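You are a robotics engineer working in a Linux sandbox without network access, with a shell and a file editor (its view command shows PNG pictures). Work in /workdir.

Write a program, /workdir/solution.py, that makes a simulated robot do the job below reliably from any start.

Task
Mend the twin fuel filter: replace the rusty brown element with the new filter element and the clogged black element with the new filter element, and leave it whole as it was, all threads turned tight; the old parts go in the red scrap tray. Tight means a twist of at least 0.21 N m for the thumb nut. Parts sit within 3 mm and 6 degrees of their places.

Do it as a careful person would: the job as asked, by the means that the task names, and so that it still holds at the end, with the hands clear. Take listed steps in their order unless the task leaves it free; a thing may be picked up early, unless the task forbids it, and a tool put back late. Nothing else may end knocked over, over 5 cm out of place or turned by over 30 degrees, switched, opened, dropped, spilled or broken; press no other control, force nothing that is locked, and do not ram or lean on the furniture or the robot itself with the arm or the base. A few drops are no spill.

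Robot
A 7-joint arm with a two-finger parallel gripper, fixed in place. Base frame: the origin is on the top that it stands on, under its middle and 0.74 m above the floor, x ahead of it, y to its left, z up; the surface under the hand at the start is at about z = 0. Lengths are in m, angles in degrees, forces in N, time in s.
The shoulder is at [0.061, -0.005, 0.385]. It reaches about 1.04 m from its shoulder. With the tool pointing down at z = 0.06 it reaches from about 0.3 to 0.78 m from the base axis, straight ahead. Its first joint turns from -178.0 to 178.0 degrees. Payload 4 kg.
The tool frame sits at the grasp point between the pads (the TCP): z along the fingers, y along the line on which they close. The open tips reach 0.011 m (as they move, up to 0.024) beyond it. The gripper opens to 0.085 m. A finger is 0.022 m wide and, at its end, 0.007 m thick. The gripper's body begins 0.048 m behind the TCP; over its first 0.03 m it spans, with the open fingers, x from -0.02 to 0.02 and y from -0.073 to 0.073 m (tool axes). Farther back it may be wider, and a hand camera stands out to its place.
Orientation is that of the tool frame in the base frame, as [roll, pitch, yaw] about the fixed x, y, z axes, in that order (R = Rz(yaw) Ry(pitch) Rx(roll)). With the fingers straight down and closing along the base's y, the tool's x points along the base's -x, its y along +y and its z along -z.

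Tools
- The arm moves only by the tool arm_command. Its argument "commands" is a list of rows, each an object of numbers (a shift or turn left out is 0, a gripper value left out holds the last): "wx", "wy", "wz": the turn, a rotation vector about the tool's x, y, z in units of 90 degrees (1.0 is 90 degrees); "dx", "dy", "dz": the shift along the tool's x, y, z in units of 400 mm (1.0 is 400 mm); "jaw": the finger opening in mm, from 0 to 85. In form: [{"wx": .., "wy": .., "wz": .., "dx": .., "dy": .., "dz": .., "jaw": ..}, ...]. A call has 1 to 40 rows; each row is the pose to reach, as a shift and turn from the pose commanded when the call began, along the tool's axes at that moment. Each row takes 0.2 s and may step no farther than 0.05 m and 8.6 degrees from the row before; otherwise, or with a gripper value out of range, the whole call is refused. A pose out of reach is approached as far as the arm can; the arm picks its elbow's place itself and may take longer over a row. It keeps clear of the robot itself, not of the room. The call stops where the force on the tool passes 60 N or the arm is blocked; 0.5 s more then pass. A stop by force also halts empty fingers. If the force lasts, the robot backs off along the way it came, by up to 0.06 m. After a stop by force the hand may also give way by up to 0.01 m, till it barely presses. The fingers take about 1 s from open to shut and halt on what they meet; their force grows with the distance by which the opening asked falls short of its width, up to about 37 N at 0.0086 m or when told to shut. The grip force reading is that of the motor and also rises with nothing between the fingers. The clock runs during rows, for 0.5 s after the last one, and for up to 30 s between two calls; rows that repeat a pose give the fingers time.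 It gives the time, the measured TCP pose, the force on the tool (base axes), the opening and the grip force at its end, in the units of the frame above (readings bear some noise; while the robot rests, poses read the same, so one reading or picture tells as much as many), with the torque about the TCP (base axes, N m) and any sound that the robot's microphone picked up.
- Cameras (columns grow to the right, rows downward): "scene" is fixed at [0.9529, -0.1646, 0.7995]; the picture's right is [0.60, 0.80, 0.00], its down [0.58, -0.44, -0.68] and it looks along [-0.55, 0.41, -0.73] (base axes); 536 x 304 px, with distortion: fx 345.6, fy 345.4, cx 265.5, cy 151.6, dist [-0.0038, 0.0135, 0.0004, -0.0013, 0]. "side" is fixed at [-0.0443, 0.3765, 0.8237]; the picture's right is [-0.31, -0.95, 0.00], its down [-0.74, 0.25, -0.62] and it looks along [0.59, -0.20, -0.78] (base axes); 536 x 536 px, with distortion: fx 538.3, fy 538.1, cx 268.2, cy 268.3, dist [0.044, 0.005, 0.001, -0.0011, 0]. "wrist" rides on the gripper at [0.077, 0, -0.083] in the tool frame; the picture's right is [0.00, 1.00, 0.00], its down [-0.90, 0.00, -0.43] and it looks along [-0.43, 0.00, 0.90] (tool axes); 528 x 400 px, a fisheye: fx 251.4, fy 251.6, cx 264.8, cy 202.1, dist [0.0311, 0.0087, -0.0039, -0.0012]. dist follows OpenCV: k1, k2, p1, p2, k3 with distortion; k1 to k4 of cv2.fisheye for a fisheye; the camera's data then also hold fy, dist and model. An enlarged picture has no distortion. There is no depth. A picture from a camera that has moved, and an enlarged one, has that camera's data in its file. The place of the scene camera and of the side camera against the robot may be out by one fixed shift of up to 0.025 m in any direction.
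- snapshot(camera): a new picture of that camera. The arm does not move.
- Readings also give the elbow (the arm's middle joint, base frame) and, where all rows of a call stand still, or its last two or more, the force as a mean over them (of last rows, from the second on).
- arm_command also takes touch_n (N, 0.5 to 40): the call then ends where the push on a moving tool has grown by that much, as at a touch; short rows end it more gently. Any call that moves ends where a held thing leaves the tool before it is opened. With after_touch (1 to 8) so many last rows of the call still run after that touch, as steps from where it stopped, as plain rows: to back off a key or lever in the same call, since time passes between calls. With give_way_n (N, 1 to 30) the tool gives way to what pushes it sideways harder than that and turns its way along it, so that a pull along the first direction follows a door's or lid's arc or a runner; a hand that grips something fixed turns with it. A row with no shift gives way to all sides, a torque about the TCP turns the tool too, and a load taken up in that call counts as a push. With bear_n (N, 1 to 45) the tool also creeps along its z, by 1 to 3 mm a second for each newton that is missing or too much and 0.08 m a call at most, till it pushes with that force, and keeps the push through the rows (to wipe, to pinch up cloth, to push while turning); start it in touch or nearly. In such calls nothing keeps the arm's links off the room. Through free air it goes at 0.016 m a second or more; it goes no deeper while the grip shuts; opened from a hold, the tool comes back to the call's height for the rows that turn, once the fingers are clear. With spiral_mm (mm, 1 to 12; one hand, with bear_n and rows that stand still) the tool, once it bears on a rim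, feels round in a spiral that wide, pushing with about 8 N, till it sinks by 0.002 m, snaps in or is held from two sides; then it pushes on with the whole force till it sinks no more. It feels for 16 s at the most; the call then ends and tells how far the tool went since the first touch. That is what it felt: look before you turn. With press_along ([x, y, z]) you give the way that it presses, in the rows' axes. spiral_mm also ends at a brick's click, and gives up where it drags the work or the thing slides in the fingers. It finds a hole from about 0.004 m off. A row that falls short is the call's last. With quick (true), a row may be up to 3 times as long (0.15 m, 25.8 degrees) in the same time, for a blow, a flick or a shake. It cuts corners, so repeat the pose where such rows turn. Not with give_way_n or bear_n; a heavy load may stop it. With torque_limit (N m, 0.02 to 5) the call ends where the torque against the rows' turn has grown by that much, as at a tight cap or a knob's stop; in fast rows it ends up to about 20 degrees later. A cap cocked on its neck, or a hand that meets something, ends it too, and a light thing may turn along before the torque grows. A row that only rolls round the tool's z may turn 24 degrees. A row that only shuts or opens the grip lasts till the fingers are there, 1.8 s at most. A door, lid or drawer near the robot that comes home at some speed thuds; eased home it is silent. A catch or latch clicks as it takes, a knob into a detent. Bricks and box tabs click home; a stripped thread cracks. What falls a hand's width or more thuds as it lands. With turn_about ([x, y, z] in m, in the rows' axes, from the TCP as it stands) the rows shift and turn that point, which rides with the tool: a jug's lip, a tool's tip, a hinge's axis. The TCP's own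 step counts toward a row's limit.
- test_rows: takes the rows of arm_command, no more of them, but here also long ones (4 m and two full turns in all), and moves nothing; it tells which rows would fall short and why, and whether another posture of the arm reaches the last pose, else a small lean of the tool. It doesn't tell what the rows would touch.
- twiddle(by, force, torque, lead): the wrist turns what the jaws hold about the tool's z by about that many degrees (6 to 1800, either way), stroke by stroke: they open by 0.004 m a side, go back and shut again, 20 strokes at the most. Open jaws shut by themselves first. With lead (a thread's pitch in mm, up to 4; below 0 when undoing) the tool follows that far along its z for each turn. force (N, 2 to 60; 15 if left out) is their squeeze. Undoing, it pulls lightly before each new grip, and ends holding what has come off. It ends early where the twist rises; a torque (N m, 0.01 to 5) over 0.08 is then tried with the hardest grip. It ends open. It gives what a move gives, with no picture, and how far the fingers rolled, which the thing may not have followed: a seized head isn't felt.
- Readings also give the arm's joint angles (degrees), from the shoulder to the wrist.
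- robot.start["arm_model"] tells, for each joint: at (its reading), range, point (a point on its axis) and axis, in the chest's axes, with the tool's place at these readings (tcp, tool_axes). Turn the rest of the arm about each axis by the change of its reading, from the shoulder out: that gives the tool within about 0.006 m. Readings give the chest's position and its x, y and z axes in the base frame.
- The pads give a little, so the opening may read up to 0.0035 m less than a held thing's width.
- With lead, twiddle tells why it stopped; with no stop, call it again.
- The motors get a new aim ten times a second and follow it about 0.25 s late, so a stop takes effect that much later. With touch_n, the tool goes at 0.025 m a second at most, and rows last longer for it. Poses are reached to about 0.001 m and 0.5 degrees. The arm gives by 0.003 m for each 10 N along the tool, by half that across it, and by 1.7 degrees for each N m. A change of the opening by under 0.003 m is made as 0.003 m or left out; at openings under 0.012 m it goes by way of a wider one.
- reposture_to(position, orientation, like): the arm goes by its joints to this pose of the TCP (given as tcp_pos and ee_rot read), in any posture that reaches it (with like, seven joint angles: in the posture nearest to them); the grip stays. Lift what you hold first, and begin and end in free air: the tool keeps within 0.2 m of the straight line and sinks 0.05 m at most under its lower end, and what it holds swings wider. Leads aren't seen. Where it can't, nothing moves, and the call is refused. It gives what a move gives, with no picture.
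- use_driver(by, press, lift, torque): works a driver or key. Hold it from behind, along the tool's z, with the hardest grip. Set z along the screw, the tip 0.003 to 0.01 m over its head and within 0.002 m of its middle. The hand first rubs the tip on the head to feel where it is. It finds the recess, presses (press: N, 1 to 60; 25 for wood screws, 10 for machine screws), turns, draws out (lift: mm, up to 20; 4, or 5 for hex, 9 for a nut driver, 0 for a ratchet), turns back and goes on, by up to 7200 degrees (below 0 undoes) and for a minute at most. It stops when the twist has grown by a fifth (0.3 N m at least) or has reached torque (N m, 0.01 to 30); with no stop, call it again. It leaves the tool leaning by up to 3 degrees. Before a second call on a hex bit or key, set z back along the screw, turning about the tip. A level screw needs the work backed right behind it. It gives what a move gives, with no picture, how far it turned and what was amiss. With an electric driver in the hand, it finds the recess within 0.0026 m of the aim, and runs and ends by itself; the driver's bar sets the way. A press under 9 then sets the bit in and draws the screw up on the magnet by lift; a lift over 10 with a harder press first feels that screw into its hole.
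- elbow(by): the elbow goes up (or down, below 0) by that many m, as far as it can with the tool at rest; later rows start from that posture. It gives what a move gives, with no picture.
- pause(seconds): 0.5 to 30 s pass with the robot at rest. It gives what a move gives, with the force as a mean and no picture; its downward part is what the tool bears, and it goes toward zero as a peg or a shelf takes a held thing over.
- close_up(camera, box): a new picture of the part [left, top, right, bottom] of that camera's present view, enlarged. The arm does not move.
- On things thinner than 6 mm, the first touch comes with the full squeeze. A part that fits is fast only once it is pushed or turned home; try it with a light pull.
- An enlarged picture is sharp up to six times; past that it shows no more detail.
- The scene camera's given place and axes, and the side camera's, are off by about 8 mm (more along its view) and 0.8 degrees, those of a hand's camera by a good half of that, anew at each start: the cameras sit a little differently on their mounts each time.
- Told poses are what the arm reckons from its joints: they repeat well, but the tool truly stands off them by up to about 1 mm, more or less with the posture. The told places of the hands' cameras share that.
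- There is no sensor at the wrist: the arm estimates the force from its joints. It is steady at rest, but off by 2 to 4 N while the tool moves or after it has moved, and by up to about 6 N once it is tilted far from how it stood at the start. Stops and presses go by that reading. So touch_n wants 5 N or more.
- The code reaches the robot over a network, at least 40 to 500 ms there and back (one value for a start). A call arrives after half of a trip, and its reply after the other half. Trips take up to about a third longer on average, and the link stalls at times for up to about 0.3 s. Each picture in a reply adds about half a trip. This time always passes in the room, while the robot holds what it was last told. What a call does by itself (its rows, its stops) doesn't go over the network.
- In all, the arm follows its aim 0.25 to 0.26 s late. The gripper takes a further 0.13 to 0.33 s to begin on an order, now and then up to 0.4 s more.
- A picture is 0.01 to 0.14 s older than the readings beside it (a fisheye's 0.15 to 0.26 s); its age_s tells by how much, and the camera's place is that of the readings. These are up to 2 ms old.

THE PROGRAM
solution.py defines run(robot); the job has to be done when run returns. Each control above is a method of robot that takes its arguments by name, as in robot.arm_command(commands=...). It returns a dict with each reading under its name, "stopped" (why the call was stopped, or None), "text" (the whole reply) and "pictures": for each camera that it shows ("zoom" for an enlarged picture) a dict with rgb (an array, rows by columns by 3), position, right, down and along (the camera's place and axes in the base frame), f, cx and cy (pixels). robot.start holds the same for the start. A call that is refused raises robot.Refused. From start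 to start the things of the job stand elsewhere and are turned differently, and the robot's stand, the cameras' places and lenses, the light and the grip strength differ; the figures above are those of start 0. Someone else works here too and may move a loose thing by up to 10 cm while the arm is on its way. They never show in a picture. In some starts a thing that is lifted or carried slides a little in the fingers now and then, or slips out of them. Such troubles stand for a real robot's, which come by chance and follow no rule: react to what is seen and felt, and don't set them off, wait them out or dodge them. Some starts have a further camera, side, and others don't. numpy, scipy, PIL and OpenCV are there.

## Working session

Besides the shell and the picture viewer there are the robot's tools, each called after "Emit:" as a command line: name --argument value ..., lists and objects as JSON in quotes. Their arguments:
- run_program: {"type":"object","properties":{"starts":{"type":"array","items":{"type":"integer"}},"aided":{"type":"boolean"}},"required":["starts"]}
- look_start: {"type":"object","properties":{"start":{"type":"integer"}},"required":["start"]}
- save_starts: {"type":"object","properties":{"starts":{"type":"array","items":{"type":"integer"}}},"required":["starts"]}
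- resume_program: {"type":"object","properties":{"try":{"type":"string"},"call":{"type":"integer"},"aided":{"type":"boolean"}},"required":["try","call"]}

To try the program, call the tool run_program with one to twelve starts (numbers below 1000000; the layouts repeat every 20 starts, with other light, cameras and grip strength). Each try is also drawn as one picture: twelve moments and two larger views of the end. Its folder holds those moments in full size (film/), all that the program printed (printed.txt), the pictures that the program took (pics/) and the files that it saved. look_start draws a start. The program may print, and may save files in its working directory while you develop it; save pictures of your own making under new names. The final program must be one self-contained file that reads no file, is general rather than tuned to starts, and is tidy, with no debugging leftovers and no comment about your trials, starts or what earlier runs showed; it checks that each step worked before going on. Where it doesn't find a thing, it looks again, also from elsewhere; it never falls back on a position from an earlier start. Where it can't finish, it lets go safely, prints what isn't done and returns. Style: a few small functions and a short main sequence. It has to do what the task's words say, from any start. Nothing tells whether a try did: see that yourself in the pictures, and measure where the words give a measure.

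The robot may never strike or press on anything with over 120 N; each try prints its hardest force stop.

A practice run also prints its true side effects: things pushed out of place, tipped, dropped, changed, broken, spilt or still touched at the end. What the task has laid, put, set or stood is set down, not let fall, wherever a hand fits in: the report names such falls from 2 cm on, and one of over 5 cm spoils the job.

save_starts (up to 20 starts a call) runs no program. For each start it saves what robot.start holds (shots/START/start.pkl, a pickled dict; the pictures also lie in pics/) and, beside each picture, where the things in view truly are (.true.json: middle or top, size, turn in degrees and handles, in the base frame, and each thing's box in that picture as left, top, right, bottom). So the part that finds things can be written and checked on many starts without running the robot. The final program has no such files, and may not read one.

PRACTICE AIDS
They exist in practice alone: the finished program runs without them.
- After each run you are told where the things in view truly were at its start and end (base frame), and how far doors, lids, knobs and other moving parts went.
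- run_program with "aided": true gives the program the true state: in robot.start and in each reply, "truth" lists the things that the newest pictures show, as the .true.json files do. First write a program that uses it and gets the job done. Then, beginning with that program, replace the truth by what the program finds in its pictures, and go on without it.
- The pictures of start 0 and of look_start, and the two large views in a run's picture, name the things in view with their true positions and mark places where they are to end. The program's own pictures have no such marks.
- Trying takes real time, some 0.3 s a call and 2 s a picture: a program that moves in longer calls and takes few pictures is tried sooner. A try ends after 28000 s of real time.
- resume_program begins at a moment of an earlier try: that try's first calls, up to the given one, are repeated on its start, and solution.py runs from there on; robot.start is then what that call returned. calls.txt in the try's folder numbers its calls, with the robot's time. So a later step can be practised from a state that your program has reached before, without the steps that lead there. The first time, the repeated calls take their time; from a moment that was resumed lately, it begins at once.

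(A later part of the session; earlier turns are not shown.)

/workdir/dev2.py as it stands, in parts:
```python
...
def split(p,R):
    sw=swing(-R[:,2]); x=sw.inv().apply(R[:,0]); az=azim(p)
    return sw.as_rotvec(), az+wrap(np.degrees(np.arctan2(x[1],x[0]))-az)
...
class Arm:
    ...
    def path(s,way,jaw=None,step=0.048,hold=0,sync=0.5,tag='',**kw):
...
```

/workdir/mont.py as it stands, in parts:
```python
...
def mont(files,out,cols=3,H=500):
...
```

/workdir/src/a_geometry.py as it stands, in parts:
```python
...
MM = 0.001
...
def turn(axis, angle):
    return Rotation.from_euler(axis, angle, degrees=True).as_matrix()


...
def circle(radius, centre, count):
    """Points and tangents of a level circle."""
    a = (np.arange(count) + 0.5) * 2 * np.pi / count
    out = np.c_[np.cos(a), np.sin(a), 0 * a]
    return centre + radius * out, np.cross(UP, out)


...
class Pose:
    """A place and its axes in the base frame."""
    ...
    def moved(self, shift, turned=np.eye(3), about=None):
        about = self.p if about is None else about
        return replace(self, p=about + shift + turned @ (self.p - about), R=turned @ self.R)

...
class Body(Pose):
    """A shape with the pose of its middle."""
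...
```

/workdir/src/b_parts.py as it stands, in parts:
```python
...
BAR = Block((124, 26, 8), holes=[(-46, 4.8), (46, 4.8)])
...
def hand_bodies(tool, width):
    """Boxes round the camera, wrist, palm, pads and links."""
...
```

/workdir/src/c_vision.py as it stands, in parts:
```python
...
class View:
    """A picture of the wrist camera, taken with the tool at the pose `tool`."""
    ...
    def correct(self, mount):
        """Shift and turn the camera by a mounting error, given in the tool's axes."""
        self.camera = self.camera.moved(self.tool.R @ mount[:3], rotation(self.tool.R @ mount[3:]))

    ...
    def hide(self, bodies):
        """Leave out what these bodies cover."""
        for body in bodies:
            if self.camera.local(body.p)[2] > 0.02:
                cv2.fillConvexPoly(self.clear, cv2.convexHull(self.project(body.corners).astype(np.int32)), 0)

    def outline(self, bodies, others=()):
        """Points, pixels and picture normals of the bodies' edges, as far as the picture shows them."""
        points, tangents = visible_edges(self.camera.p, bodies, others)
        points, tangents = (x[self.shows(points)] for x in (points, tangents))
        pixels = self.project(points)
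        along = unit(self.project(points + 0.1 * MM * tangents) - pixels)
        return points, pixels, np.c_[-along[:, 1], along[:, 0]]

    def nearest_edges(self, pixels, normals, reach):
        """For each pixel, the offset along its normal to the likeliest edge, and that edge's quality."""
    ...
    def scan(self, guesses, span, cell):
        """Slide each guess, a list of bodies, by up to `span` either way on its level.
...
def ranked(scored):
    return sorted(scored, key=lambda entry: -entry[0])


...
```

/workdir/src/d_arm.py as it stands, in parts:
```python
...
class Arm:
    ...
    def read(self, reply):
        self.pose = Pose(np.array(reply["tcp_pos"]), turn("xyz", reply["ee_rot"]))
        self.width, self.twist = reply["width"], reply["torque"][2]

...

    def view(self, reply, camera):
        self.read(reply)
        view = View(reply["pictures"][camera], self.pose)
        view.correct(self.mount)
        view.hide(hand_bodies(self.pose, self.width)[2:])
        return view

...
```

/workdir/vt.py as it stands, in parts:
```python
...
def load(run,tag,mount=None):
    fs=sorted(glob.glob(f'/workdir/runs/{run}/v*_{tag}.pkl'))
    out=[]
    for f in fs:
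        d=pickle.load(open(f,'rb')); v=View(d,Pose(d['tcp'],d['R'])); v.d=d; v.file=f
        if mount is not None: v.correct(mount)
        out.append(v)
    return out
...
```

```bash
cd /workdir && cat src/f_job.py; echo ------; cat devtail.py; echo -----; cat build.sh x_short.py; echo ----; cat vt.py
```

```text
# ---------------------------------------------------------------- handling the parts

PITCH = 1.25 * MM
THREAD = 7.7 * MM
TIGHT = 0.3
PARKING = {BOWL: [(0.02, -0.2), (0.12, -0.2)], NUT: [(0, -0.29), (0.06, -0.29)], BAR: [(0.18, -0.31)]}
SPARE_PARKING = [(-0.08, -0.2), (-0.08, -0.3), (0.3, -0.3)]
TURNING_SPOT = (0.25, -0.2)
TRAY_SPOTS = [(-0.056, 0.024), (-0.016, -0.024), (-0.056, -0.024), (-0.016, 0.024), (0.02, 0), (0.055, 0)]


class Fitter:
    """Moves parts between the filter, the table and the tray, and checks where they end."""

    def __init__(self, arm, bench):
        self.arm, self.bench = arm, bench
        self.held, self.held_at = None, None

    def grasp(self, part, pose):
        """Close the fingers on the part, after a last look that it is still there."""
        self.arm.travel(backed_off(pose), part.opening)
        self.arm.touch(pose, 8)
        body = self.bench.inspect(part, part.body)
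        if body is None or norm(body.p - part.body.p) > 0.006 or norm(self.arm.pose.p - pose.p) > 0.004:
            raise Slip(f"the {part.name} is not between the fingers")
        self.arm.touch(pose.moved(body.p - part.body.p), 8)
        self.arm.grip(0)
        if not 0.75 * part.shape.width < self.arm.width < part.shape.width + 0.004:
            raise Slip(f"the fingers missed the {part.name}")
        part.body = body.moved(-self.arm.pose.local(body.p)[1] * self.arm.pose.R[:, 1])
        self.held, self.held_at = part, self.arm.pose

    def in_hand(self):
        """Where the held part is now if it has not moved in the fingers."""
        part = self.held
        if self.arm.width < 0.7 * part.shape.width:
            raise Slip(f"the {part.name} slipped from the fingers")
        part.body, self.held_at = part.body.carried(self.held_at, self.arm.pose), self.arm.pose
        return part.body

    def look_in_hand(self):
        """Measure how the held part has slid or swung in the fingers."""
        body, tool = self.in_hand(), self.arm.pose
        guesses = [body.moved(slide * MM * tool.axis, rotation(np.radians(swung) * tool.R[:, 1]))
                   for slide in (0, 5, 10) for swung in sorted(range(-30, 31, 6), key=abs)]
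        view = self.arm.look_at(body.p, body.size + 0.015)
        match, body = recognise(view, guesses, 0.012, leeway([4, 1, 4], [1, 8, 1], tool.R))
        if match > SEEN:
            self.held.body, self.held_at = body, self.arm.pose

    def tool_for(self, target):
        """The tool pose that brings the held part to the target."""
        return self.arm.pose.carried(self.in_hand(), target)

    def handiest(self, targets):
        """Of some targets for the held part, the one that suits the hand best."""
        poses = [self.tool_for(target) for target in targets]
        return targets[poses.index(self.bench.roomiest(self.held, poses))]

    def release(self, part):
        self.held = None
        self.arm.grip(part.opening)
        self.arm.go(backed_off(self.arm.pose))

    def take(self, part, pose=None):
        """Grasp the part, unscrew it if it is on a thread, and lift it straight up."""
        self.grasp(part, pose or self.bench.roomiest(part, grips(part.body)))
        if part.shape is NUT and self.bench.on_stud(part):
            self.unscrew(part)
        clear = STUD_TOP + 0.01 - self.in_hand().corners[:, 2].min() if self.bench.on_stud(part) else 0.07
        self.arm.go(self.arm.pose.moved(clear * UP), stride=0.02)
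        self.in_hand()

    def set_down(self, targets):
        """Lower the held part on to one of the targets until it bears, and let go."""
        part, target = self.held, self.handiest(targets)
        self.arm.travel(self.tool_for(target).moved(0.045 * UP))
        self.look_in_hand()
        pose = self.tool_for(target)
        self.arm.go(pose.moved(0.035 * UP))
        for force in (6, 9):
            if not self.arm.touch(pose.moved(-0.012 * UP), force) or self.arm.pose.p[2] < pose.p[2] + 0.003:
                break
        self.in_hand()
        self.release(part)

    def stand_on(self, frame, spots, level):
        """Stand the held part on the first free one of some spots."""
        part = self.held
        for x, y in spots:
            target = placed(frame, part.shape, x, y, level + part.shape.height / 2)
            if all(apart(target, other) > part.shape.radius + other.shape.radius + 0.002 for other in self.bench.others(part)):
                return self.set_down(spun(target))
        raise Trouble(f"there is no free place for the {part.name}")

    def park(self, part):
        self.stand_on(self.bench.board, PARKING.get(part.shape, []) + SPARE_PARKING, 0)

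    def is_parked(self, part):
        return part.body.tilt < 10 and part.body.corners[:, 2].min() < 0.005 and self.bench.board.distance(part.body.p) > 0.04

    def put_in_tray(self, part):
        self.stand_on(self.bench.tray, TRAY_SPOTS, 0.016)

    def is_in_tray(self, part):
        inside = np.abs(self.bench.tray.local(part.body.p))[:2] < TRAY.half[:2] - part.shape.radius
        return inside.all() and part.body.p[2] < 0.051

    def turn_over(self, part):
        """Give a fallen part a quarter turn toward upright; it is first laid where the hand has room to lean."""
        spot = self.bench.board.point([*TURNING_SPOT, 0])
        if norm((part.body.p - spot)[:2]) > 0.04 or part.body.tilt < 135 and abs(wrap(bearing(part.body.axis) - azimuth(spot))) > 25:
            axis = -UP if part.body.tilt > 135 else turn("z", azimuth(spot))[:, 0]
            self.take(part)
            body = part.body.moved(0, turn("z", azimuth(spot) - (bearing(part.body.axis) if axis[2] == 0 else self.arm.pose.yaw)))
        else:
            self.take(part, min(grips(part.body, [-30]), key=lambda pose: abs(roll_of(pose))))
            body = part.body.moved(0, rotation(np.pi / 2 * self.arm.pose.R[:, 1]))
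            axis = UP if body.tilt < 45 else at_height(body.axis, 0)
        body = body.moved(spot - body.p, swing(body.axis, axis))
        self.set_down([body.moved(-body.corners[:, 2].min() * UP)])

    def put_on_stud(self, part):
        """Thread the held part on to its stud; if it will not go, park it for a fresh grip."""
        for _ in range(3):
            target = self.handiest(spun(self.bench.seat(part)))
            entry = (STUD_TOP + 0.003 - target.corners[:, 2].min()) * UP
            beside = self.tool_for(target).moved(entry + 0.02 * UP)
            self.arm.travel(beside.moved(-0.05 * beside.R[:, 0]))
            self.look_in_hand()
            plate = self.bench.plate
            if angle_between(part.body.axis, -self.arm.pose.axis) > 10:
                break
            if not self.bench.follow_filter(part):
                self.bench.shift_filter(self.bench.find_flat(plate, "filter"), part)
                continue
            home = self.tool_for(target.carried(plate, self.bench.plate))
            self.arm.go(home.moved(entry + 0.012 * UP))
            self.arm.settle(home.moved(entry))
            if self.push_home(home.moved((THREAD if part.shape is NUT else 0) * UP)):
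                self.in_hand()
                self.release(part)
                self.bench.follow_filter(part)
                return
            self.arm.go(self.arm.pose.moved(entry), stride=0.02)
        self.park(part)

    def push_home(self, home):
        """Lower the tool to `home`, feeling for the hole if the part catches on the way."""
        for attempt in range(4):
            self.arm.touch(self.arm.pose.moved((home.p[2] - self.arm.pose.p[2] - 0.005) * UP))
            if self.arm.pose.p[2] < home.p[2] + 0.003:
                return True
            if attempt in (1, 2):
                self.arm.send(np.zeros((2, 6)), bear_n=6, spiral_mm=3)
        return False

    def is_fitted(self, part):
        seat = self.bench.seat(part)
        rise = THREAD if part.shape is NUT else 0
        return apart(part.body, seat) < 0.004 and -0.003 < part.body.p[2] - seat.p[2] < rise + 0.003 and part.body.tilt < 5

    def bring(self, part, put, arrived):
        """Take and put the part until it is seen to have arrived; whatever slips is found again."""
        for _ in range(10):
            self.bench.locate(part)
            if arrived(part):
                return
            try:
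                if part.body.tilt > 45 and part.shape is not BAR:
                    self.turn_over(part)
                else:
                    self.take(part)
                    put(part)
            except Slip:
                self.release(part)
                seat = self.bench.seat(part)
                below = Body(at_height(self.arm.pose.p, 0.006 + part.shape.height / 2), turn("z", part.body.yaw), part.shape)
                part.body = seat if apart(seat, below) < 0.02 else below
        raise Trouble(f"the {part.name} does not stay in its place")

    # ------------------------------------------------------------ threads

    def regrip(self, roll):
        """Open a little, turn the hand to this roll and close again."""
        self.arm.grip(NUT.width + 0.01)
        self.arm.roll(roll_of(self.arm.pose) - roll)
        self.arm.grip(0)

    def unscrew(self, nut):
        """Turn the held nut off, stroke by stroke, until it follows a light pull."""
        rise = nut.body.p[2] - nut.z
        self.held = None
        for _ in range(14):
            stroke = ROLL_RANGE - roll_of(self.arm.pose)
            self.arm.roll(-stroke, PITCH)
            rise += PITCH * stroke / 360
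            if rise > THREAD - 0.5 * MM:
                start = self.arm.pose
                if not self.arm.touch(start.moved(0.006 * UP)):
                    self.held = nut
                    return
                self.arm.go(start)
            self.regrip(-ROLL_RANGE)
        raise Trouble(f"the {nut.name} does not come off")

    def felt_twist(self, step):
        """The mean torque reading over a few small turns; single readings scatter too much."""
        readings = []
        for _ in range(4):
            self.arm.roll(step)
            readings.append(self.arm.twist)
        return np.mean(readings)

    def last_stroke(self):
        """Turn the nut in small steps until it resists. Tells whether letting go took a tight nut's twist off."""
        self.arm.grip(NUT.width + 0.01)
        self.arm.roll(roll_of(self.arm.pose) - ROLL_RANGE)
        idle, readings = self.felt_twist(4), [0, 0]
        self.arm.grip(0)
        while np.mean(readings[-3:]) < TIGHT and roll_of(self.arm.pose) > 20 - ROLL_RANGE:
            self.arm.roll(12, PITCH)
            readings.append(self.arm.twist - idle)
        loaded = self.felt_twist(2)
        self.arm.grip(NUT.width + 0.01)
        return loaded - self.felt_twist(2) > TIGHT

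    def tighten(self, nut):
        """Run the nut down its thread and tighten it, until it both feels tight and is seen to be home."""
        for _ in range(3):
            self.fit(nut)
            with contextlib.suppress(Slip):
                self.grasp(nut, hand_down(next(grips(nut.body.moved(0, swing(nut.body.axis, UP)))).p, roll_of(self.arm.pose)))
                self.held = None
                for _ in range(7 if nut.body.p[2] - nut.z > THREAD - 0.002 else 0):
                    self.regrip(ROLL_RANGE)
                    if self.arm.roll(2 * ROLL_RANGE, PITCH, torque_limit=0.5):
                        break
                tight = any(self.last_stroke() for _ in range(9))
                self.release(nut)
                nut.body = self.bench.seat(nut)
                self.bench.follow_filter(nut)
                self.bench.locate(nut)
                if tight and self.is_fitted(nut) and nut.body.p[2] < nut.z + 0.002:
                    return
        raise Trouble(f"the {nut.name} does not come tight")

    # ------------------------------------------------------------ the steps of the job

    def find_spare(self, part):
        self.bench.search(part, self.bench.board.point([-0.17, 0.04, 0]))

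    def take_off(self, part):
        """Park the part; one that has fallen out of reach waits until the filter is bare."""
        try:
            self.bring(part, self.park, self.is_parked)
        except Astray:
            if self.bench.on_stud(part):
                raise

    def scrap(self, part):
        self.bench.tray = self.bench.find_flat(self.bench.tray, "scrap tray")
        self.bring(part, self.put_in_tray, self.is_in_tray)

    def gather(self, part):
        if part.body is None or not self.is_parked(part):
            self.bring(part, self.park, self.is_parked)

    def fit(self, part):
        self.bring(part, self.put_on_stud, self.is_fitted)

    def withdraw(self):
        """Set down whatever is held and take the hand clear of everything."""
        if self.held:
            with contextlib.suppress(Slip):
                self.park(self.held)
        self.arm.grip(min(self.arm.width + 0.018, 0.085))
        self.arm.go(raised(self.arm.pose, 0.36))


def run(robot):
    sides = list(zip(("first", "second"), STUDS_AT))
    nuts = [Part(f"{side} thumb nut", NUT, x, 0.1675) for side, x in sides]
    bar = Part("clamp bar", BAR, 0, 0.155)
    bowls = [Part(f"{side} bowl", BOWL, x, 0.134) for side, x in sides]
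    old = [Part(f"{side} old element", OLD_ELEMENT, x, 0.094) for side, x in sides]
    new = [Part(f"{side} new element", NEW_ELEMENT, x, 0.094) for side, x in sides]
    kept = [*nuts, bar, *bowls]

    arm = Arm(robot)
    bench = Bench(arm, kept + old + new)
    fitter = Fitter(arm, bench)
    plan = [("find", fitter.find_spare, new), ("take off", fitter.take_off, kept), ("scrap", fitter.scrap, old),
            ("lay ready", fitter.gather, kept), ("fit", fitter.fit, [*new, *bowls, bar]),
            ("tighten", fitter.tighten, nuts), ("check on", fitter.scrap, old)]
    steps = [(f"{verb} the {part.name}", action, part) for verb, action, parts in plan for part in parts]
    try:
        bench.find_filter()
        while steps:
            _, action, part = steps[0]
            action(part)
            steps.pop(0)
    except (Trouble, robot.Refused) as trouble:
        print(f"Stopped, as {trouble}. Not done: " + "; ".join(name for name, _, _ in steps))
    with contextlib.suppress(Trouble, robot.Refused):
        fitter.withdraw()
------


# ======================================================== DEV ONLY
import pickle as _pk, sys as _sys, os as _os, time as _time, traceback as _tb, glob as _glob
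np.set_printoptions(precision=1, suppress=True, linewidth=250)
_LOG = None; _T = {'truth': [], 'n': 0}
def _log(*a): print(*a, file=_LOG)
def _fb(b):
    return 'None' if b is None else f'{b.p*1000} tilt {b.tilt:.1f} yaw {b.yaw:.1f}'
class _Proxy:
    def __init__(s, robot, replay=None, upto=0):
        s.r = robot; s.Refused = robot.Refused; s.replay, s.upto = replay, upto
        s.start = _pk.load(open(f'{replay}/c0000.pkl', 'rb')) if replay else robot.start
        _pk.dump(dict(s.start), open('c0000.pkl', 'wb'))
    def __getattr__(s, name):
        def call(**kw):
            _T['n'] += 1; n = _T['n']
            if n <= s.upto:
                r = _pk.load(open(f'{s.replay}/c{n:04d}.pkl', 'rb')); assert r['_name'] == name, (n, r['_name'], name)
            else:
                try: r = dict(getattr(s.r, name)(**kw))
                except s.Refused as e: _log('REFUSED', name, kw, e); raise
            r['_name'] = name; _pk.dump(r, open(f'c{n:04d}.pkl', 'wb'))
            if r.get('truth'): _T['truth'] = r['truth']
            f = _sys._getframe(1); st = []
            while f and f.f_code.co_name not in ('run', 'bring'):
                if f.f_code.co_name[0] not in '<_': st.append(f.f_code.co_name)
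                f = f.f_back
            rows = kw.pop('commands', None); extra = [l for l in r['text'].split('\n') if l.startswith(('stopped', 'heard', 'out of')) or 'reach' in l or 'spiral' in l or 'heard' in l]
            rd = f"{r['clock']:.1f}s p{np.array(r['tcp_pos'])*1000} r{r['ee_rot']} F{np.array(r['wrist_force'])} T{r['torque'][2]} w{r['width']*1000:.1f} q{r['joint angles'][2]:.0f},{r['joint angles'][6]:.0f}" if 'tcp_pos' in r else str(list(r))
            _log(f"#{n} {'<'.join(st[:3][name=='arm_command':])} {len(rows) if rows else ''} {kw if rows and kw else ''} {rd}", *[e[:150] for e in extra])
            return r
        return call
def _truth(b):
    nm = {NUT: 'nut', BAR: 'bar', BOWL: 'bowl', NEW_ELEMENT: 'new', OLD_ELEMENT: 'element', PLATE: 'head', TRAY: 'tray'}[b.shape]
    ts = [t for t in _T['truth'] if nm in t['name']]
    if not ts: return ''
    t = min(ts, key=lambda t: norm(t['centre'] - b.p)); return f"ERR {(b.p-t['centre'])*1000} T tilt {t['tilt']} yaw {t['yaw']}"
_rec = recognise
def recognise(view, guesses, *a, **k):
    t0 = _time.time(); m, b = _rec(view, guesses, *a, **k)
    nm = [k for k in ('NUT', 'BAR', 'BOWL', 'NEW_ELEMENT', 'OLD_ELEMENT', 'PLATE', 'TRAY') if globals()[k] is b.shape][0]
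    _log(f'    REC {_sys._getframe(1).f_code.co_name}<{_sys._getframe(2).f_code.co_name} {nm} {m:.2f} {_fb(b)} d{(b.p-guesses[0].p)*1000} {_truth(b)} {_time.time()-t0:.1f}s')
    _pk.dump((nm, m, b.p, b.R, view.camera.p, view.camera.R), open(f"r{_T['n']:04d}.pkl", 'wb'))
    return m, b
_ranked = ranked
def ranked(x):
    r = _ranked(x); who = _sys._getframe(1).f_code.co_name
    if who in ('follow_filter', 'find_filter') and r: _log(f'    {who} {r[0][0]:.2f} {_fb(r[0][1][0])} {_truth(r[0][1][0])}')
    if who == 'candidates' and x is _sys._getframe(1).f_locals['found']: _log('    cands', *[f'{s:.2f} {_fb(b[0])};' for s, b in r[:4]])
    return r
def _wrap(cls, name, after=None):
    f = getattr(cls, name)
    def _g(self, *a, **k):
        if not after: _log(f'== {name}', *[x.name for x in a if isinstance(x, Part)])
        r = f(self, *a, **k)
        if after: _log(f'    {name} ->', r, after(self))
        return r
    setattr(cls, name, _g)
for _n in ('find_spare', 'take_off', 'scrap', 'fit', 'tighten', 'turn_over'): _wrap(Fitter, _n)
_wrap(Bench, 'search')
_wrap(Bench, 'calibrate', lambda s: f'{s.arm.mount[:3]*1000} {np.degrees(s.arm.mount[3:])} {_fb(s.plate)} {_truth(s.plate)}')
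_wrap(Fitter, 'felt_twist', lambda s: '')
def _init(self, *a): Exception.__init__(self, *a); _log('!!', type(self).__name__, *a)
Trouble.__init__ = _init
_run = run
REPLAY = None
def run(robot):
    global _LOG
    _LOG = open('log.txt', 'w', buffering=1)
    try: _run(_Proxy(robot, *(REPLAY or ())))
    except Exception as e:
        _tb.print_exc(file=_LOG); print('CRASH', repr(e)[:300])
    _log('END')
-----
#!/bin/bash
# build.sh [final] [extra files]
cd /workdir
if [ "$1" = final ]; then cat src/*.py > solution.py; else cat src/*.py devtail.py "$@" > solution.py; fi
python -c "import solution" && wc -l solution.py
def _stop(self, part): raise Trouble('dev stop')
Fitter.take_off=_stop
----
import glob,pickle,sys,time
for f in sorted(glob.glob('/workdir/src/*.py')): exec(compile(open(f).read(),f,'exec'))
from mont import mont
np.set_printoptions(precision=2,suppress=True,linewidth=200)
def load(run,tag,mount=None):
    fs=sorted(glob.glob(f'/workdir/runs/{run}/v*_{tag}.pkl'))
    out=[]
    for f in fs:
        d=pickle.load(open(f,'rb')); v=View(d,Pose(d['tcp'],d['R'])); v.d=d; v.file=f
        if mount is not None: v.correct(mount)
        out.append(v)
    return out
def truth(v,name,near=None):
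    ts=[t for t in v.d['truth'] if name in t['name']]
    near=v.d['tcp'] if near is None else near
    return min(ts,key=lambda t:norm(t['centre']-near)) if ts else None
def draw(v,bodies,others=(),sc=2,gamma=0.6,txt=''):
    im=(255*(v.rgb[:,:,::-1]/255)**gamma*(0.6+0.4*v.clear[...,None])).astype(np.uint8); im=cv2.resize(im,None,fx=sc,fy=sc,interpolation=cv2.INTER_CUBIC)
    if bodies:
        pts,px,n=v.outline(bodies,others)
        if len(px):
            o,q=v.nearest_edges(px,n,2)
            for p,oo,qq in zip(px,o,q): cv2.circle(im,tuple(int(x) for x in ((p+0.5)*sc-0.5)*16),24,(0,255,0) if qq>0.4 and abs(oo)<1.5 else (255,0,255),-1,cv2.LINE_AA,4)
    cv2.putText(im,txt,(5,22*sc),0,0.7*sc,(0,255,255),2)
    return im
def prep(v):
    v.hide(hand_bodies(v.tool,v.d['width'])[2:]); return v
def stack(plate,n=4,el=None):
    el=el or OLD_ELEMENT
    L=[[placed(plate,el,x,0,0.094) for x in STUDS_AT],[placed(plate,BOWL,x,0,0.1335) for x in STUDS_AT],[placed(plate,BAR,0,0,0.155)],[placed(plate,NUT,x,0,0.1675) for x in STUDS_AT]]
    return sum(L[:n],[])
def calib(run):
    vs=[prep(v) for v in load(run,'cal?')]
    t=truth(vs[0],'clamp'); R=turn('z',t['yaw']); C=np.array(t['centre']) if not t['yaw'] else np.array([0.4843,-0.1238,0.155])
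    plate0=Body(at_height(C,0.015),R,PLATE); plate=plate0.moved(np.r_[np.random.uniform(-.012,.012,2),0],turn('z',np.random.uniform(-1.5,1.5)))
    top=stack(plate)[:1:-1]
    guesses=[[b.moved(dz*MM*UP) for b in top] for dz in range(-21,22,3)]
    shifts=[best_of(v.scan(guesses,0.04,1.2*MM))[1][0].p-top[0].p for v in vs]
    x=np.linalg.lstsq(np.vstack([np.c_[np.eye(3,2),-v.tool.R] for v in vs]),np.concatenate(shifts),rcond=None)[0]
    m0=np.r_[x[2:],0,0,0]
    for v in vs: v.correct(m0)
    plate=plate.moved(np.r_[x[:2],0]); B=head_bodies(plate)+stack(plate)
    B2,m=fit(vs,B,leeway([5,5,0.1],[.01,.01,2]),casting_bodies(plate),reaches=(14,12,10,8,6,4,3,2,2),mount_prior=leeway([4]*3,[.5]*3))
    return B2,m+m0,vs,plate0
RUNS=[f'006_start{s}' for s in [0,4,5,7,10,11,12,13,14,15,16,17]]
```

```bash
cd /workdir && cat runs/008_start3/log.txt | cut -c1-400; python - <<'E'
import re
p='src/d_arm.py'; s=open(p).read()
s=s.replace("""    def view(self, reply, camera):
        self.read(reply)
""","""    def view(self, reply, camera):
""")
open(p,'w').write(s)
p='src/f_job.py'; s=open(p).read()
s=s.replace('''class Fitter:
''','''def spun(body):
    """The turns of an upright body about the vertical that leave it looking the same."""
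    return [body.moved(0, turn("z", a)) for a in range(0, 360, 180 if body.shape is BAR else 15)]


class Fitter:
''',1)
open(p,'w').write(s)
s=open('vt.py').read().replace("best_of(v.scan(guesses,0.04,1.2*MM))[1][0]","ranked(v.scan(guesses,0.04,1.2*MM))[0][1][0]")
open('vt.py','w').write(s)
E
./build.sh x_short.py; cat last.sh lg.sh; cat mont.py
```

```text
#1 look_around<find_filter   ['stopped', 'text', 'taken', 'truth', 'pictures', '_name']
Traceback (most recent call last):
  File "solution.py", line 1183, in run
    try: _run(_Proxy(robot, *(REPLAY or ())))
         ~~~~^^^^^^^^^^^^^^^^^^^^^^^^^^^^^^^^
  File "solution.py", line 1104, in run
    bench.find_filter()
    ~~~~~~~~~~~~~~~~~^^
  File "solution.py", line 697, in find_filter
    view = self.arm.look_around()
  File "solution.py", line 571, in look_around
    return self.view(self.robot.snapshot(camera="wrist"), "wrist")
           ~~~~~~~~~^^^^^^^^^^^^^^^^^^^^^^^^^^^^^^^^^^^^^^^^^^^^^^
  File "solution.py", line 564, in view
    self.read(reply)
    ~~~~~~~~~^^^^^^^
  File "solution.py", line 500, in read
    self.pose = Pose(np.array(reply["tcp_pos"]), turn("xyz", reply["ee_rot"]))
                              ~~~~~^^^^^^^^^^^
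KeyError: 'tcp_pos'
END
1192 solution.py
ls -d /workdir/runs/* | sort | tail -${1:-1}
# usage: lg.sh dir from to
awk -v a=$2 -v b=$3 '/^#/{n=substr($1,2)+0} n>=a&&n<=b' $1/log.txt | sed -e "s/: the force on the tool changed by as much as was asked; the commanded pose now lies on the row's line, as far along as the tool got/ TOUCH/; s/  */ /g; s/, /,/g; s/filter //; s/in tool//; s/thumb //" | awk '/^ T/{printf "%s",$0;next}{printf "\n%s",$0}' | cut -c1-${4:-330}
echo
import sys,cv2,numpy as np
def mont(files,out,cols=3,H=500):
    ims=[]
    for f in files:
        im=cv2.imread(f) if isinstance(f,str) else f
        s=H/im.shape[0]; im=cv2.resize(im,(int(im.shape[1]*s),H),interpolation=cv2.INTER_CUBIC if s>1 else cv2.INTER_AREA)
        if isinstance(f,str): cv2.putText(im,'/'.join(f.split('/')[-3::2])[:-4],(3,14),0,0.45,(0,255,255),1)
        ims.append(im)
    rows=[np.hstack(ims[i:i+cols]) for i in range(0,len(ims),cols)]
    W=max(r.shape[1] for r in rows)
    cv2.imwrite(out,np.vstack([np.pad(r,((0,0),(0,W-r.shape[1]),(0,0))) for r in rows]))
if __name__=='__main__':
    mont(sys.argv[4:],sys.argv[1],int(sys.argv[2]),int(sys.argv[3]))
```

Emit:
run_program --starts '[3,8,12,16]' --aided true

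```text
start 3: the program ran to its end; ended at 60 s after 29 calls; force stops 0; side effects: none; picture: runs/009_start3/film.png
truly, at the start (base frame, m): clamp bar middle [0.43, 0.255, 0.155], turned 0.0 degrees; new filter element middle [0.196, 0.341, 0.043], turned -38.0 degrees; filter bowl middle [0.384, 0.255, 0.134], turned 0.0 degrees; new filter element middle [0.361, 0.445, 0.038], turned -153.0 degrees; filter bowl middle [0.476, 0.255, 0.134], turned 0.0 degrees; thumb nut middle [0.384, 0.255, 0.167], turned 0.0 degrees; thumb nut middle [0.476, 0.255, 0.167], turned 0.0 degrees; rusty brown element middle [0.384, 0.255, 0.094], turned 0.0 degrees; clogged black element middle [0.476, 0.255, 0.094], turned 0.0 degrees; scrap top [0.675, 0.33, 0.016], turned 0.0 degrees; twin filter head middle [0.43, 0.255, 0.095], turned 0.0 degrees; filter board middle [0.43, 0.295, 0.007], turned 0.0 degrees
truly, at the end (base frame, m): clamp bar middle [0.43, 0.255, 0.155], turned 0.0 degrees; new filter element middle [0.196, 0.341, 0.043], turned -38.0 degrees; filter bowl middle [0.384, 0.255, 0.134], turned 0.0 degrees; new filter element middle [0.361, 0.445, 0.038], turned -153.0 degrees; filter bowl middle [0.476, 0.255, 0.134], turned 0.0 degrees; thumb nut middle [0.384, 0.255, 0.167], turned 0.0 degrees; thumb nut middle [0.476, 0.255, 0.167], turned 0.0 degrees; rusty brown element middle [0.384, 0.255, 0.094], turned 0.0 degrees; clogged black element middle [0.476, 0.255, 0.094], turned 0.0 degrees; scrap top [0.675, 0.33, 0.016], turned 0.0 degrees; twin filter head middle [0.43, 0.255, 0.095], turned 0.0 degrees; filter board middle [0.43, 0.295, 0.007], turned 0.0 degrees; leaflet middle [0.431, 0.608, 0.133], turned -1.0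 degrees
Stopped, as dev stop. Not done: take off the first thumb nut; take off the second thumb nut; take off the clamp bar; take off the first bowl; take off the second bowl; scrap the first old element; scrap the second old element; lay ready the first thumb nut; lay ready the second thumb nut; lay ready the clamp bar; lay ready the first bowl; lay ready the second bowl; fit the first new element; fit the second new element; fit the first bowl; fit the second bowl; fit the clamp bar; tighten the first thumb nut; tighten the second thumb nut; check on the first old element; check on the second old element

start 8: the program ran to its end; ended at 53 s after 24 calls; force stops 0; side effects: none; picture: runs/009_start8/film.png
truly, at the start (base frame, m): clamp bar middle [0.484, -0.124, 0.155], turned -45.0 degrees; new filter element middle [0.33, 0.035, 0.044], turned -52.0 degrees; filter bowl middle [0.452, -0.091, 0.134], turned -45.0 degrees; new filter element middle [0.377, 0.252, 0.038], turned 146.0 degrees; filter bowl middle [0.517, -0.156, 0.134], turned -45.0 degrees; thumb nut middle [0.452, -0.091, 0.167], turned -45.0 degrees; thumb nut middle [0.517, -0.156, 0.167], turned -45.0 degrees; rusty brown element middle [0.452, -0.091, 0.094], turned -45.0 degrees; clogged black element middle [0.517, -0.156, 0.094], turned -45.0 degrees; scrap top [0.711, -0.244, 0.016], turned -45.0 degrees; twin filter head middle [0.484, -0.124, 0.095], turned -45.0 degrees; filter board middle [0.513, -0.096, 0.007], turned -45.0 degrees
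truly, at the end (base frame, m): clamp bar middle [0.484, -0.124, 0.155], turned -45.0 degrees; new filter element middle [0.33, 0.035, 0.044], turned -52.0 degrees; filter bowl middle [0.452, -0.091, 0.134], turned -45.0 degrees; new filter element middle [0.377, 0.252, 0.038], turned 146.0 degrees; filter bowl middle [0.517, -0.156, 0.134], turned -45.0 degrees; thumb nut middle [0.452, -0.091, 0.167], turned -45.0 degrees; thumb nut middle [0.517, -0.156, 0.167], turned -45.0 degrees; rusty brown element middle [0.452, -0.091, 0.094], turned -45.0 degrees; clogged black element middle [0.517, -0.156, 0.094], turned -45.0 degrees; scrap top [0.711, -0.244, 0.016], turned -45.0 degrees; twin filter head middle [0.484, -0.124, 0.095], turned -45.0 degrees; filter board middle [0.513, -0.096, 0.007], turned -45.0 degrees; leaflet middle [0.768, 0.013, 0.133], turned -45.0 degrees
Stopped, as dev stop. Not done: take off the first thumb nut; take off the second thumb nut; take off the clamp bar; take off the first bowl; take off the second bowl; scrap the first old element; scrap the second old element; lay ready the first thumb nut; lay ready the second thumb nut; lay ready the clamp bar; lay ready the first bowl; lay ready the second bowl; fit the first new element; fit the second new element; fit the first bowl; fit the second bowl; fit the clamp bar; tighten the first thumb nut; tighten the second thumb nut; check on the first old element; check on the second old element

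start 12: the program ran to its end; ended at 47 s after 24 calls; force stops 0; side effects: none; picture: runs/009_start12/film.png
truly, at the start (base frame, m): clamp bar middle [0.48, 0.255, 0.155], turned 0.0 degrees; new filter element middle [0.414, 0.405, 0.042], turned -173.0 degrees; filter bowl middle [0.434, 0.255, 0.134], turned 0.0 degrees; new filter element middle [0.256, 0.265, 0.044], turned 163.0 degrees; filter bowl middle [0.526, 0.255, 0.134], turned 0.0 degrees; thumb nut middle [0.434, 0.255, 0.167], turned 0.0 degrees; thumb nut middle [0.526, 0.255, 0.167], turned 0.0 degrees; rusty brown element middle [0.434, 0.255, 0.094], turned 0.0 degrees; clogged black element middle [0.526, 0.255, 0.094], turned 0.0 degrees; scrap top [0.725, 0.33, 0.016], turned 0.0 degrees; twin filter head middle [0.48, 0.255, 0.095], turned 0.0 degrees; filter board middle [0.48, 0.295, 0.007], turned 0.0 degrees; red scrap tray middle [0.725, 0.33, 0.026], turned 0.0 degrees
truly, at the end (base frame, m): clamp bar middle [0.48, 0.255, 0.155], turned 0.0 degrees; new filter element middle [0.414, 0.405, 0.042], turned -173.0 degrees; filter bowl middle [0.434, 0.255, 0.134], turned 0.0 degrees; new filter element middle [0.256, 0.265, 0.044], turned 163.0 degrees; filter bowl middle [0.526, 0.255, 0.134], turned 0.0 degrees; thumb nut middle [0.434, 0.255, 0.167], turned 0.0 degrees; thumb nut middle [0.526, 0.255, 0.167], turned 0.0 degrees; rusty brown element middle [0.434, 0.255, 0.094], turned 0.0 degrees; clogged black element middle [0.526, 0.255, 0.094], turned 0.0 degrees; scrap top [0.725, 0.33, 0.016], turned 0.0 degrees; twin filter head middle [0.48, 0.255, 0.095], turned 0.0 degrees; filter board middle [0.48, 0.295, 0.007], turned 0.0 degrees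; leaflet middle [0.49, 0.571, 0.133], turned 6.0 degrees
Stopped, as dev stop. Not done: take off the first thumb nut; take off the second thumb nut; take off the clamp bar; take off the first bowl; take off the second bowl; scrap the first old element; scrap the second old element; lay ready the first thumb nut; lay ready the second thumb nut; lay ready the clamp bar; lay ready the first bowl; lay ready the second bowl; fit the first new element; fit the second new element; fit the first bowl; fit the second bowl; fit the clamp bar; tighten the first thumb nut; tighten the second thumb nut; check on the first old element; check on the second old element

start 16: the program ran to its end; ended at 46 s after 24 calls; force stops 0; side effects: none; picture: runs/009_start16/film.png
truly, at the start (base frame, m): clamp bar middle [0.484, -0.124, 0.155], turned -45.0 degrees; new filter element middle [0.524, 0.02, 0.042], turned 155.0 degrees; filter bowl middle [0.452, -0.091, 0.134], turned -45.0 degrees; new filter element middle [0.362, 0.202, 0.042], turned -138.0 degrees; filter bowl middle [0.517, -0.156, 0.134], turned -45.0 degrees; thumb nut middle [0.452, -0.091, 0.167], turned -45.0 degrees; thumb nut middle [0.517, -0.156, 0.167], turned -45.0 degrees; rusty brown element middle [0.452, -0.091, 0.094], turned -45.0 degrees; clogged black element middle [0.517, -0.156, 0.094], turned -45.0 degrees; scrap top [0.711, -0.244, 0.016], turned -45.0 degrees; twin filter head middle [0.484, -0.124, 0.095], turned -45.0 degrees; leaflet middle [0.643, 0.172, 0.133], turned -40.0 degrees; filter board middle [0.513, -0.096, 0.007], turned -45.0 degrees
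truly, at the end (base frame, m): clamp bar middle [0.484, -0.124, 0.155], turned -45.0 degrees; new filter element middle [0.524, 0.02, 0.042], turned 155.0 degrees; filter bowl middle [0.452, -0.091, 0.134], turned -45.0 degrees; new filter element middle [0.362, 0.202, 0.042], turned -138.0 degrees; filter bowl middle [0.517, -0.156, 0.134], turned -45.0 degrees; thumb nut middle [0.452, -0.091, 0.167], turned -45.0 degrees; thumb nut middle [0.517, -0.156, 0.167], turned -45.0 degrees; rusty brown element middle [0.452, -0.091, 0.094], turned -45.0 degrees; clogged black element middle [0.517, -0.156, 0.094], turned -45.0 degrees; scrap top [0.711, -0.244, 0.016], turned -45.0 degrees; twin filter head middle [0.484, -0.124, 0.095], turned -45.0 degrees; leaflet middle [0.643, 0.172, 0.133], turned -40.0 degrees; filter board middle [0.513, -0.096, 0.007], turned -45.0 degrees
Stopped, as dev stop. Not done: take off the first thumb nut; take off the second thumb nut; take off the clamp bar; take off the first bowl; take off the second bowl; scrap the first old element; scrap the second old element; lay ready the first thumb nut; lay ready the second thumb nut; lay ready the clamp bar; lay ready the first bowl; lay ready the second bowl; fit the first new element; fit the second new element; fit the first bowl; fit the second bowl; fit the clamp bar; tighten the first thumb nut; tighten the second thumb nut; check on the first old element; check on the second old element
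```

```bash
cd /workdir && sed -i "s/ if 'tcp_pos' in r else str(list(r))/ if 'tcp_pos' in r else ''/" devtail.py; cut -c1-260 runs/009_start3/log.txt | sed "s/\['stopped.*//"; for s in 8 12 16; do echo; grep -v '^#' runs/009_start$s/log.txt | cut -c1-260; done
```

```text
#1 look_around<find_filter   
    find_filter 0.58 [427.1 248.   15. ] tilt 0.0 yaw 0.0 ERR [ -2.9  -7.  -80. ] T tilt 0 yaw 0.0
#2 unwind<find_filter   10.8s p[427.2 247.9 359.9] r[-180.0, 0.2, 34.2] F[0.7 0.6 2.1] T0.03 w85.3 q2,1
#3 go<calibrate 10  13.5s p[359.4 231.2 249.8] r[179.9, -0.1, 103.8] F[1.1 1.  0.8] T-0.09 w85.3 q-12,60
#4 look_at<calibrate<find_filter   
#5 go<calibrate 4  15.9s p[494.6 265.5 241.2] r[179.9, -0.1, 103.9] F[0.4 0.6 0. ] T-0.02 w85.3 q-11,66
#6 look_at<calibrate<find_filter   
#7 go<calibrate 14  20.2s p[427.1 247.6 249.3] r[-180.0, 0.1, 9.3] F[1.3 0.6 0.1] T-0.15 w85.3 q14,-17
#8 look_at<calibrate<find_filter   
#9 go<calibrate 13  23.7s p[496.8 258.5 239.6] r[180.0, -0.1, -81.1] F[1.2 0.3 1.3] T0.02 w85.3 q37,-90
#10 look_at<calibrate<find_filter   
#11 go<calibrate 4  25.5s p[357.  236.8 250.3] r[-179.9, 0.0, -80.9] F[ 1.7 -0.5  0.7] T-0.11 w85.3 q40,-98
#12 look_at<calibrate<find_filter   
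    calibrate -> True [ 0.2  0.2 -9.4] [-0.5 -0.  -0.2] [430. 256.  15.] tilt 0.0 yaw 0.3 ERR [  0.   1. -80.] T tilt 0 yaw 0.0
== find_spare first new element
== search first new element
#13 go<search 2  28.7s p[357.9 237.5 300.5] r[-179.9, 0.0, -80.9] F[1.4 0.8 1.3] T0.0 w85.3 q43,-102
#14 grip<search 1  29.5s p[357.7 237.3 299.8] r[-180.0, -0.1, -80.9] F[1.2 0.8 1.3] T0.0 w85.3 q42,-102
#15 go<travel 12  32.5s p[296.5 320.7 300. ] r[-179.9, 0.0, -11.0] F[ 1.2 -0.7  1.2] T-0.03 w85.3 q24,-55
#16 look_at<overlook<candidates   
    cands 0.69 [191.1 346.   36. ] tilt 0.0 yaw 0.0; 0.67 [385.1 249.   75. ] tilt 180.0 yaw 180.0; 0.66 [384.1 252.   90. ] tilt 180.0 yaw 180.0; 0.62 [383.1 255.   36. ] tilt 180.0 yaw 180.0;
#17 look_at<inspect<search   
    REC inspect<search NEW_ELEMENT 0.71 [194.7 342.2  42.8] tilt 2.3 yaw -0.0 d[ 3.6 -3.8  6.8] ERR [-1.3  1.2 -0.2] T tilt 2 yaw -38.0 0.5s
== find_spare second new element
== search second new element
#18 go<search 1  38.6s p[296.4 320.8 300. ] r[-179.9, 0.0, -11.1] F[ 0.9 -0.6  0.7] T-0.03 w85.3 q24,-55
#19 grip<search 1  39.5s p[296.3 320.8 300. ] r[-179.9, 0.0, -11.1] F[ 0.9 -0.4  1. ] T-0.01 w85.3 q24,-55
#20 go<travel 1  40.3s p[295.9 319.9 300. ] r[-179.9, 0.0, -11.1] F[ 0.9 -0.1  0.8] T-0.02 w85.3 q24,-55
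#21 look_at<overlook<candidates   
    cands 0.66 [384.1 253.   90. ] tilt 180.0 yaw 180.0; 0.65 [385.1 250.   75. ] tilt 180.0 yaw 180.0; 0.63 [384.1 256.  150. ] tilt 180.0 yaw 180.0; 0.63 [384.1 256.   36. ] tilt 180.0 yaw 180.0;
#22 look_at<inspect<search   
    REC inspect<search NEW_ELEMENT 0.69 [383.2 257.7  99.4] tilt 178.5 yaw -179.9 d[-0.9  4.7  9.4] ERR [  22.2 -187.3   61.4] T tilt 23 yaw -153.0 0.7s
#23 look_at<inspect<search   
    REC inspect<search NEW_ELEMENT 0.70 [383.2 257.7  98.8] tilt 178.5 yaw -179.9 d[-1.9  7.7 23.8] ERR [  22.2 -187.3   60.8] T tilt 23 yaw -153.0 0.9s
#24 look_at<inspect<search   
    REC inspect<search NEW_ELEMENT 0.39 [397.8 266.6 146.8] tilt 91.9 yaw -89.4 d[13.7 10.6 -3.2] ERR [  36.8 -178.4  108.8] T tilt 23 yaw -153.0 0.8s
#25 go<travel 22  52.8s p[232.  359.  300.2] r[179.8, 0.2, 129.1] F[ 1.  -0.2  0.2] T-0.05 w85.3 q-9,61
#26 look_at<overlook<candidates   
    cands 0.63 [385.1 255.   75. ] tilt 180.0 yaw 180.0; 0.62 [381.1 258.   90. ] tilt 180.0 yaw 180.0; 0.55 [366.3 455.8  43.7] tilt 20.0 yaw 180.0; 0.49 [404.1 240.   36. ] tilt 180.0 yaw 180.0;
#27 look_at<inspect<search   
    REC inspect<search NEW_ELEMENT 0.57 [388.4 253.2  72.5] tilt 180.0 yaw 180.0 d[ 3.3 -1.8 -2.5] ERR [  27.4 -191.8   34.5] T tilt 23 yaw -153.0 0.7s
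!! Trouble dev stop
#28 grip<withdraw 1  59.3s p[232.  359.  300.3] r[179.8, 0.2, 129.1] F[ 1.1 -0.1  0.4] T-0.04 w85.3 q-9,61
#29 go<withdraw 2  60.3s p[232.5 359.1 360. ] r[179.7, 0.1, 129.1] F[0.9 0.1 0.3] T-0.11 w85.3 q-8,62
END

    find_filter 0.72 [ 482.4 -126.7   15. ] tilt 0.0 yaw -45.0 ERR [ -1.6  -2.7 -80. ] T tilt 0 yaw -45.0
    calibrate -> True [-2.8 -1.7  0.4] [-0.4 -0.1 -0.1] [ 484.2 -123.7   15. ] tilt 0.0 yaw -44.9 ERR [  0.2   0.3 -80. ] T tilt 0 yaw -45.0
== find_spare first new element
== search first new element
    cands 0.79 [327.8  35.1  36. ] tilt 0.0 yaw 0.0; 0.75 [325.8  36.1  36. ] tilt 0.0 yaw 0.0; 0.50 [451.8 -92.9  36. ] tilt 180.0 yaw 180.0; 0.49 [451.8 -96.9  75. ] tilt 180.0 yaw 180.0;
    REC inspect<search NEW_ELEMENT 0.83 [329.3  35.2  42.7] tilt 0.0 yaw -0.1 d[1.6 0.1 6.7] ERR [-0.7  0.2 -1.3] T tilt 0 yaw -52.0 0.5s
== find_spare second new element
== search second new element
    cands 0.50 [451.8 -91.9  36. ] tilt 180.0 yaw 180.0; 0.48 [451.8 -95.9  75. ] tilt 180.0 yaw 180.0; 0.46 [450.8 -88.9  90. ] tilt 180.0 yaw 180.0; 0.42 [449.5 -97.2  82.7] tilt 20.0 yaw -135.0;
    REC inspect<search NEW_ELEMENT 0.56 [452.5 -89.4  45.8] tilt 180.0 yaw -180.0 d[0.7 2.5 9.8] ERR [ 122.5 -124.4    1.8] T tilt 0 yaw -52.0 0.8s
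!! Trouble dev stop
END

    find_filter 0.52 [473.1 252.7  15. ] tilt 0.0 yaw 0.0 ERR [ -6.9  -2.3 -80. ] T tilt 0 yaw 0.0
    calibrate -> True [-3.   2.1 13.3] [ 0.2  0.3 -0.5] [479.  255.9  15. ] tilt 0.0 yaw -0.0 ERR [ -1.    0.9 -80. ] T tilt 0 yaw 0.0
== find_spare first new element
== search first new element
    cands 0.83 [251.1 264.7  36. ] tilt 0.0 yaw 0.0; 0.78 [412.1 408.7  36. ] tilt 180.0 yaw 180.0; 0.55 [435.1 251.7  90. ] tilt 180.0 yaw 180.0; 0.54 [436.1 248.7  75. ] tilt 180.0 yaw 180.0;
    REC inspect<search NEW_ELEMENT 0.80 [254.6 265.9  43.1] tilt 0.0 yaw 0.1 d[3.5 1.2 7.1] ERR [-1.4  0.9 -0.9] T tilt 0 yaw 163.0 0.5s
== find_spare second new element
== search second new element
    cands 0.78 [412.1 406.7  36. ] tilt 180.0 yaw 180.0; 0.56 [435.1 250.7  90. ] tilt 180.0 yaw 180.0; 0.55 [435.1 246.7  75. ] tilt 180.0 yaw 180.0; 0.50 [433.1 253.7  36. ] tilt 180.0 yaw 180.0;
    REC inspect<search NEW_ELEMENT 0.76 [413.2 407.1  39.1] tilt 0.0 yaw 179.9 d[1.1 0.4 3.1] ERR [-0.8  2.1 -2.9] T tilt 0 yaw -173.0 0.6s
!! Trouble dev stop
END

    find_filter 0.60 [ 489.1 -126.7   15. ] tilt 0.0 yaw -45.0 ERR [  5.1  -2.7 -80. ] T tilt 0 yaw -45.0
    calibrate -> True [ 5.3 -1.4 -5.3] [-0.1  0.4 -0.5] [ 482.6 -122.9   15. ] tilt 0.0 yaw -44.8 ERR [ -1.4   1.1 -80. ] T tilt 0 yaw -45.0
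== find_spare first new element
== search first new element
    cands 0.80 [519.5  23.1  36. ] tilt 180.0 yaw 180.0; 0.77 [519.5  19.1  36. ] tilt 180.0 yaw 180.0; 0.68 [517.7  16.5  43.7] tilt 20.0 yaw 45.0; 0.66 [359.5 203.1  36. ] tilt 180.0 yaw 180.0;
    REC inspect<search NEW_ELEMENT 0.79 [521.8  22.2  37.8] tilt 0.0 yaw 179.9 d[ 2.3 -0.9  1.8] ERR [-2.2  2.2 -4.2] T tilt 0 yaw 155.0 0.5s
== find_spare second new element
== search second new element
    cands 0.64 [359.5 203.1  36. ] tilt 180.0 yaw 180.0; 0.53 [449.5 -89.9  90. ] tilt 180.0 yaw 180.0; 0.52 [449.5 -94.9  75. ] tilt 180.0 yaw 180.0; 0.52 [448.5 -95.9  36. ] tilt 180.0 yaw 180.0;
    REC inspect<search NEW_ELEMENT 0.77 [357.9 203.5  41.1] tilt 0.0 yaw 180.0 d[-1.6  0.4  5.1] ERR [-4.1  1.5 -0.9] T tilt 0 yaw -138.0 1.0s
!! Trouble dev stop
END
```

```bash
cd /workdir && cat > rv.py <<'E'
# review tool for runs made with devtail:  python rv.py out.png cols H run:n run:n ...
import glob,pickle,sys,time,os,re
for f in sorted(glob.glob('/workdir/src/*.py')): exec(compile(open(f).read(),f,'exec'))
from mont import mont
np.set_printoptions(precision=2,suppress=True,linewidth=200)
def rep(run,n): return pickle.load(open(f'/workdir/runs/{run}/c{n:04d}.pkl','rb'))
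def mount_of(run):
    for l in open(f'/workdir/runs/{run}/log.txt'):
        if 'calibrate -> True' in l:
            a=re.findall(r'\[([^\]]*)\]',l); return np.r_[np.array(a[0].split(),float)*MM,np.radians(np.array(a[1].split(),float))]
    return np.zeros(6)
def getview(run,n,mount=True):
    r=rep(run,n); k=n
    while 'tcp_pos' not in rep(run,k): k-=1
    m=rep(run,k); tool=Pose(np.array(m['tcp_pos']),turn('xyz',m['ee_rot']))
    pic=r['pictures'].get('zoom') or r['pictures']['wrist']
    v=View(pic,tool); v.truth=r.get('truth',[]); v.width=m['width']
    if mount: v.correct(mount_of(run))
    f=f'/workdir/runs/{run}/r{n:04d}.pkl'; v.body=None
    if os.path.exists(f):
        nm,mt,p,R,cp,cR=pickle.load(open(f,'rb'))[:6]
        if mount: v.camera=Pose(cp,cR)
        v.body=Body(p,R,globals()[nm]); v.m=mt
    v.hide(hand_bodies(tool,m['width'])[2:])
    return v
def draw(v,bodies,others=(),sc=2,gamma=0.7,txt=''):
    im=(255*(v.rgb[:,:,::-1]/255)**gamma*(0.7+0.3*v.clear[...,None])).astype(np.uint8); im=cv2.resize(im,None,fx=sc,fy=sc,interpolation=cv2.INTER_CUBIC)
    if bodies:
        pts,px,n=v.outline(bodies,others)
        if len(px):
            o,q=v.nearest_edges(px,n,2)
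            for p,oo,qq in zip(px,o,q): cv2.circle(im,tuple(int(x) for x in ((p+0.5)*sc-0.5)*16),30,(0,255,0) if qq>0.4 and abs(oo)<1.5 else (255,0,255),-1,cv2.LINE_AA,4)
    cv2.putText(im,txt,(5,22*sc),0,0.7*sc,(0,255,255),2)
    return im
def show(items,out,cols=3,H=400,bare=False):
    ims=[]
    for it in items:
        run,n=it.split(':'); run=run.replace('_','_start') if 'start' not in run else run
        for k in n.split(','):
            v=getview(run,int(k)); ims.append(draw(v,[v.body] if v.body and not bare else [],txt=f'{run} {k} '+(f'{v.m:.2f}' if v.body else '')))
    mont(ims,out,cols,H)
if __name__=='__main__':
    show([a for a in sys.argv[4:] if a!='bare'],sys.argv[1],int(sys.argv[2]),int(sys.argv[3]),'bare' in sys.argv)
E
python rv.py my/a1.png 3 400 009_3:16,26,17 009_8:16 009_16:16,22
```

```text
(no output)
```

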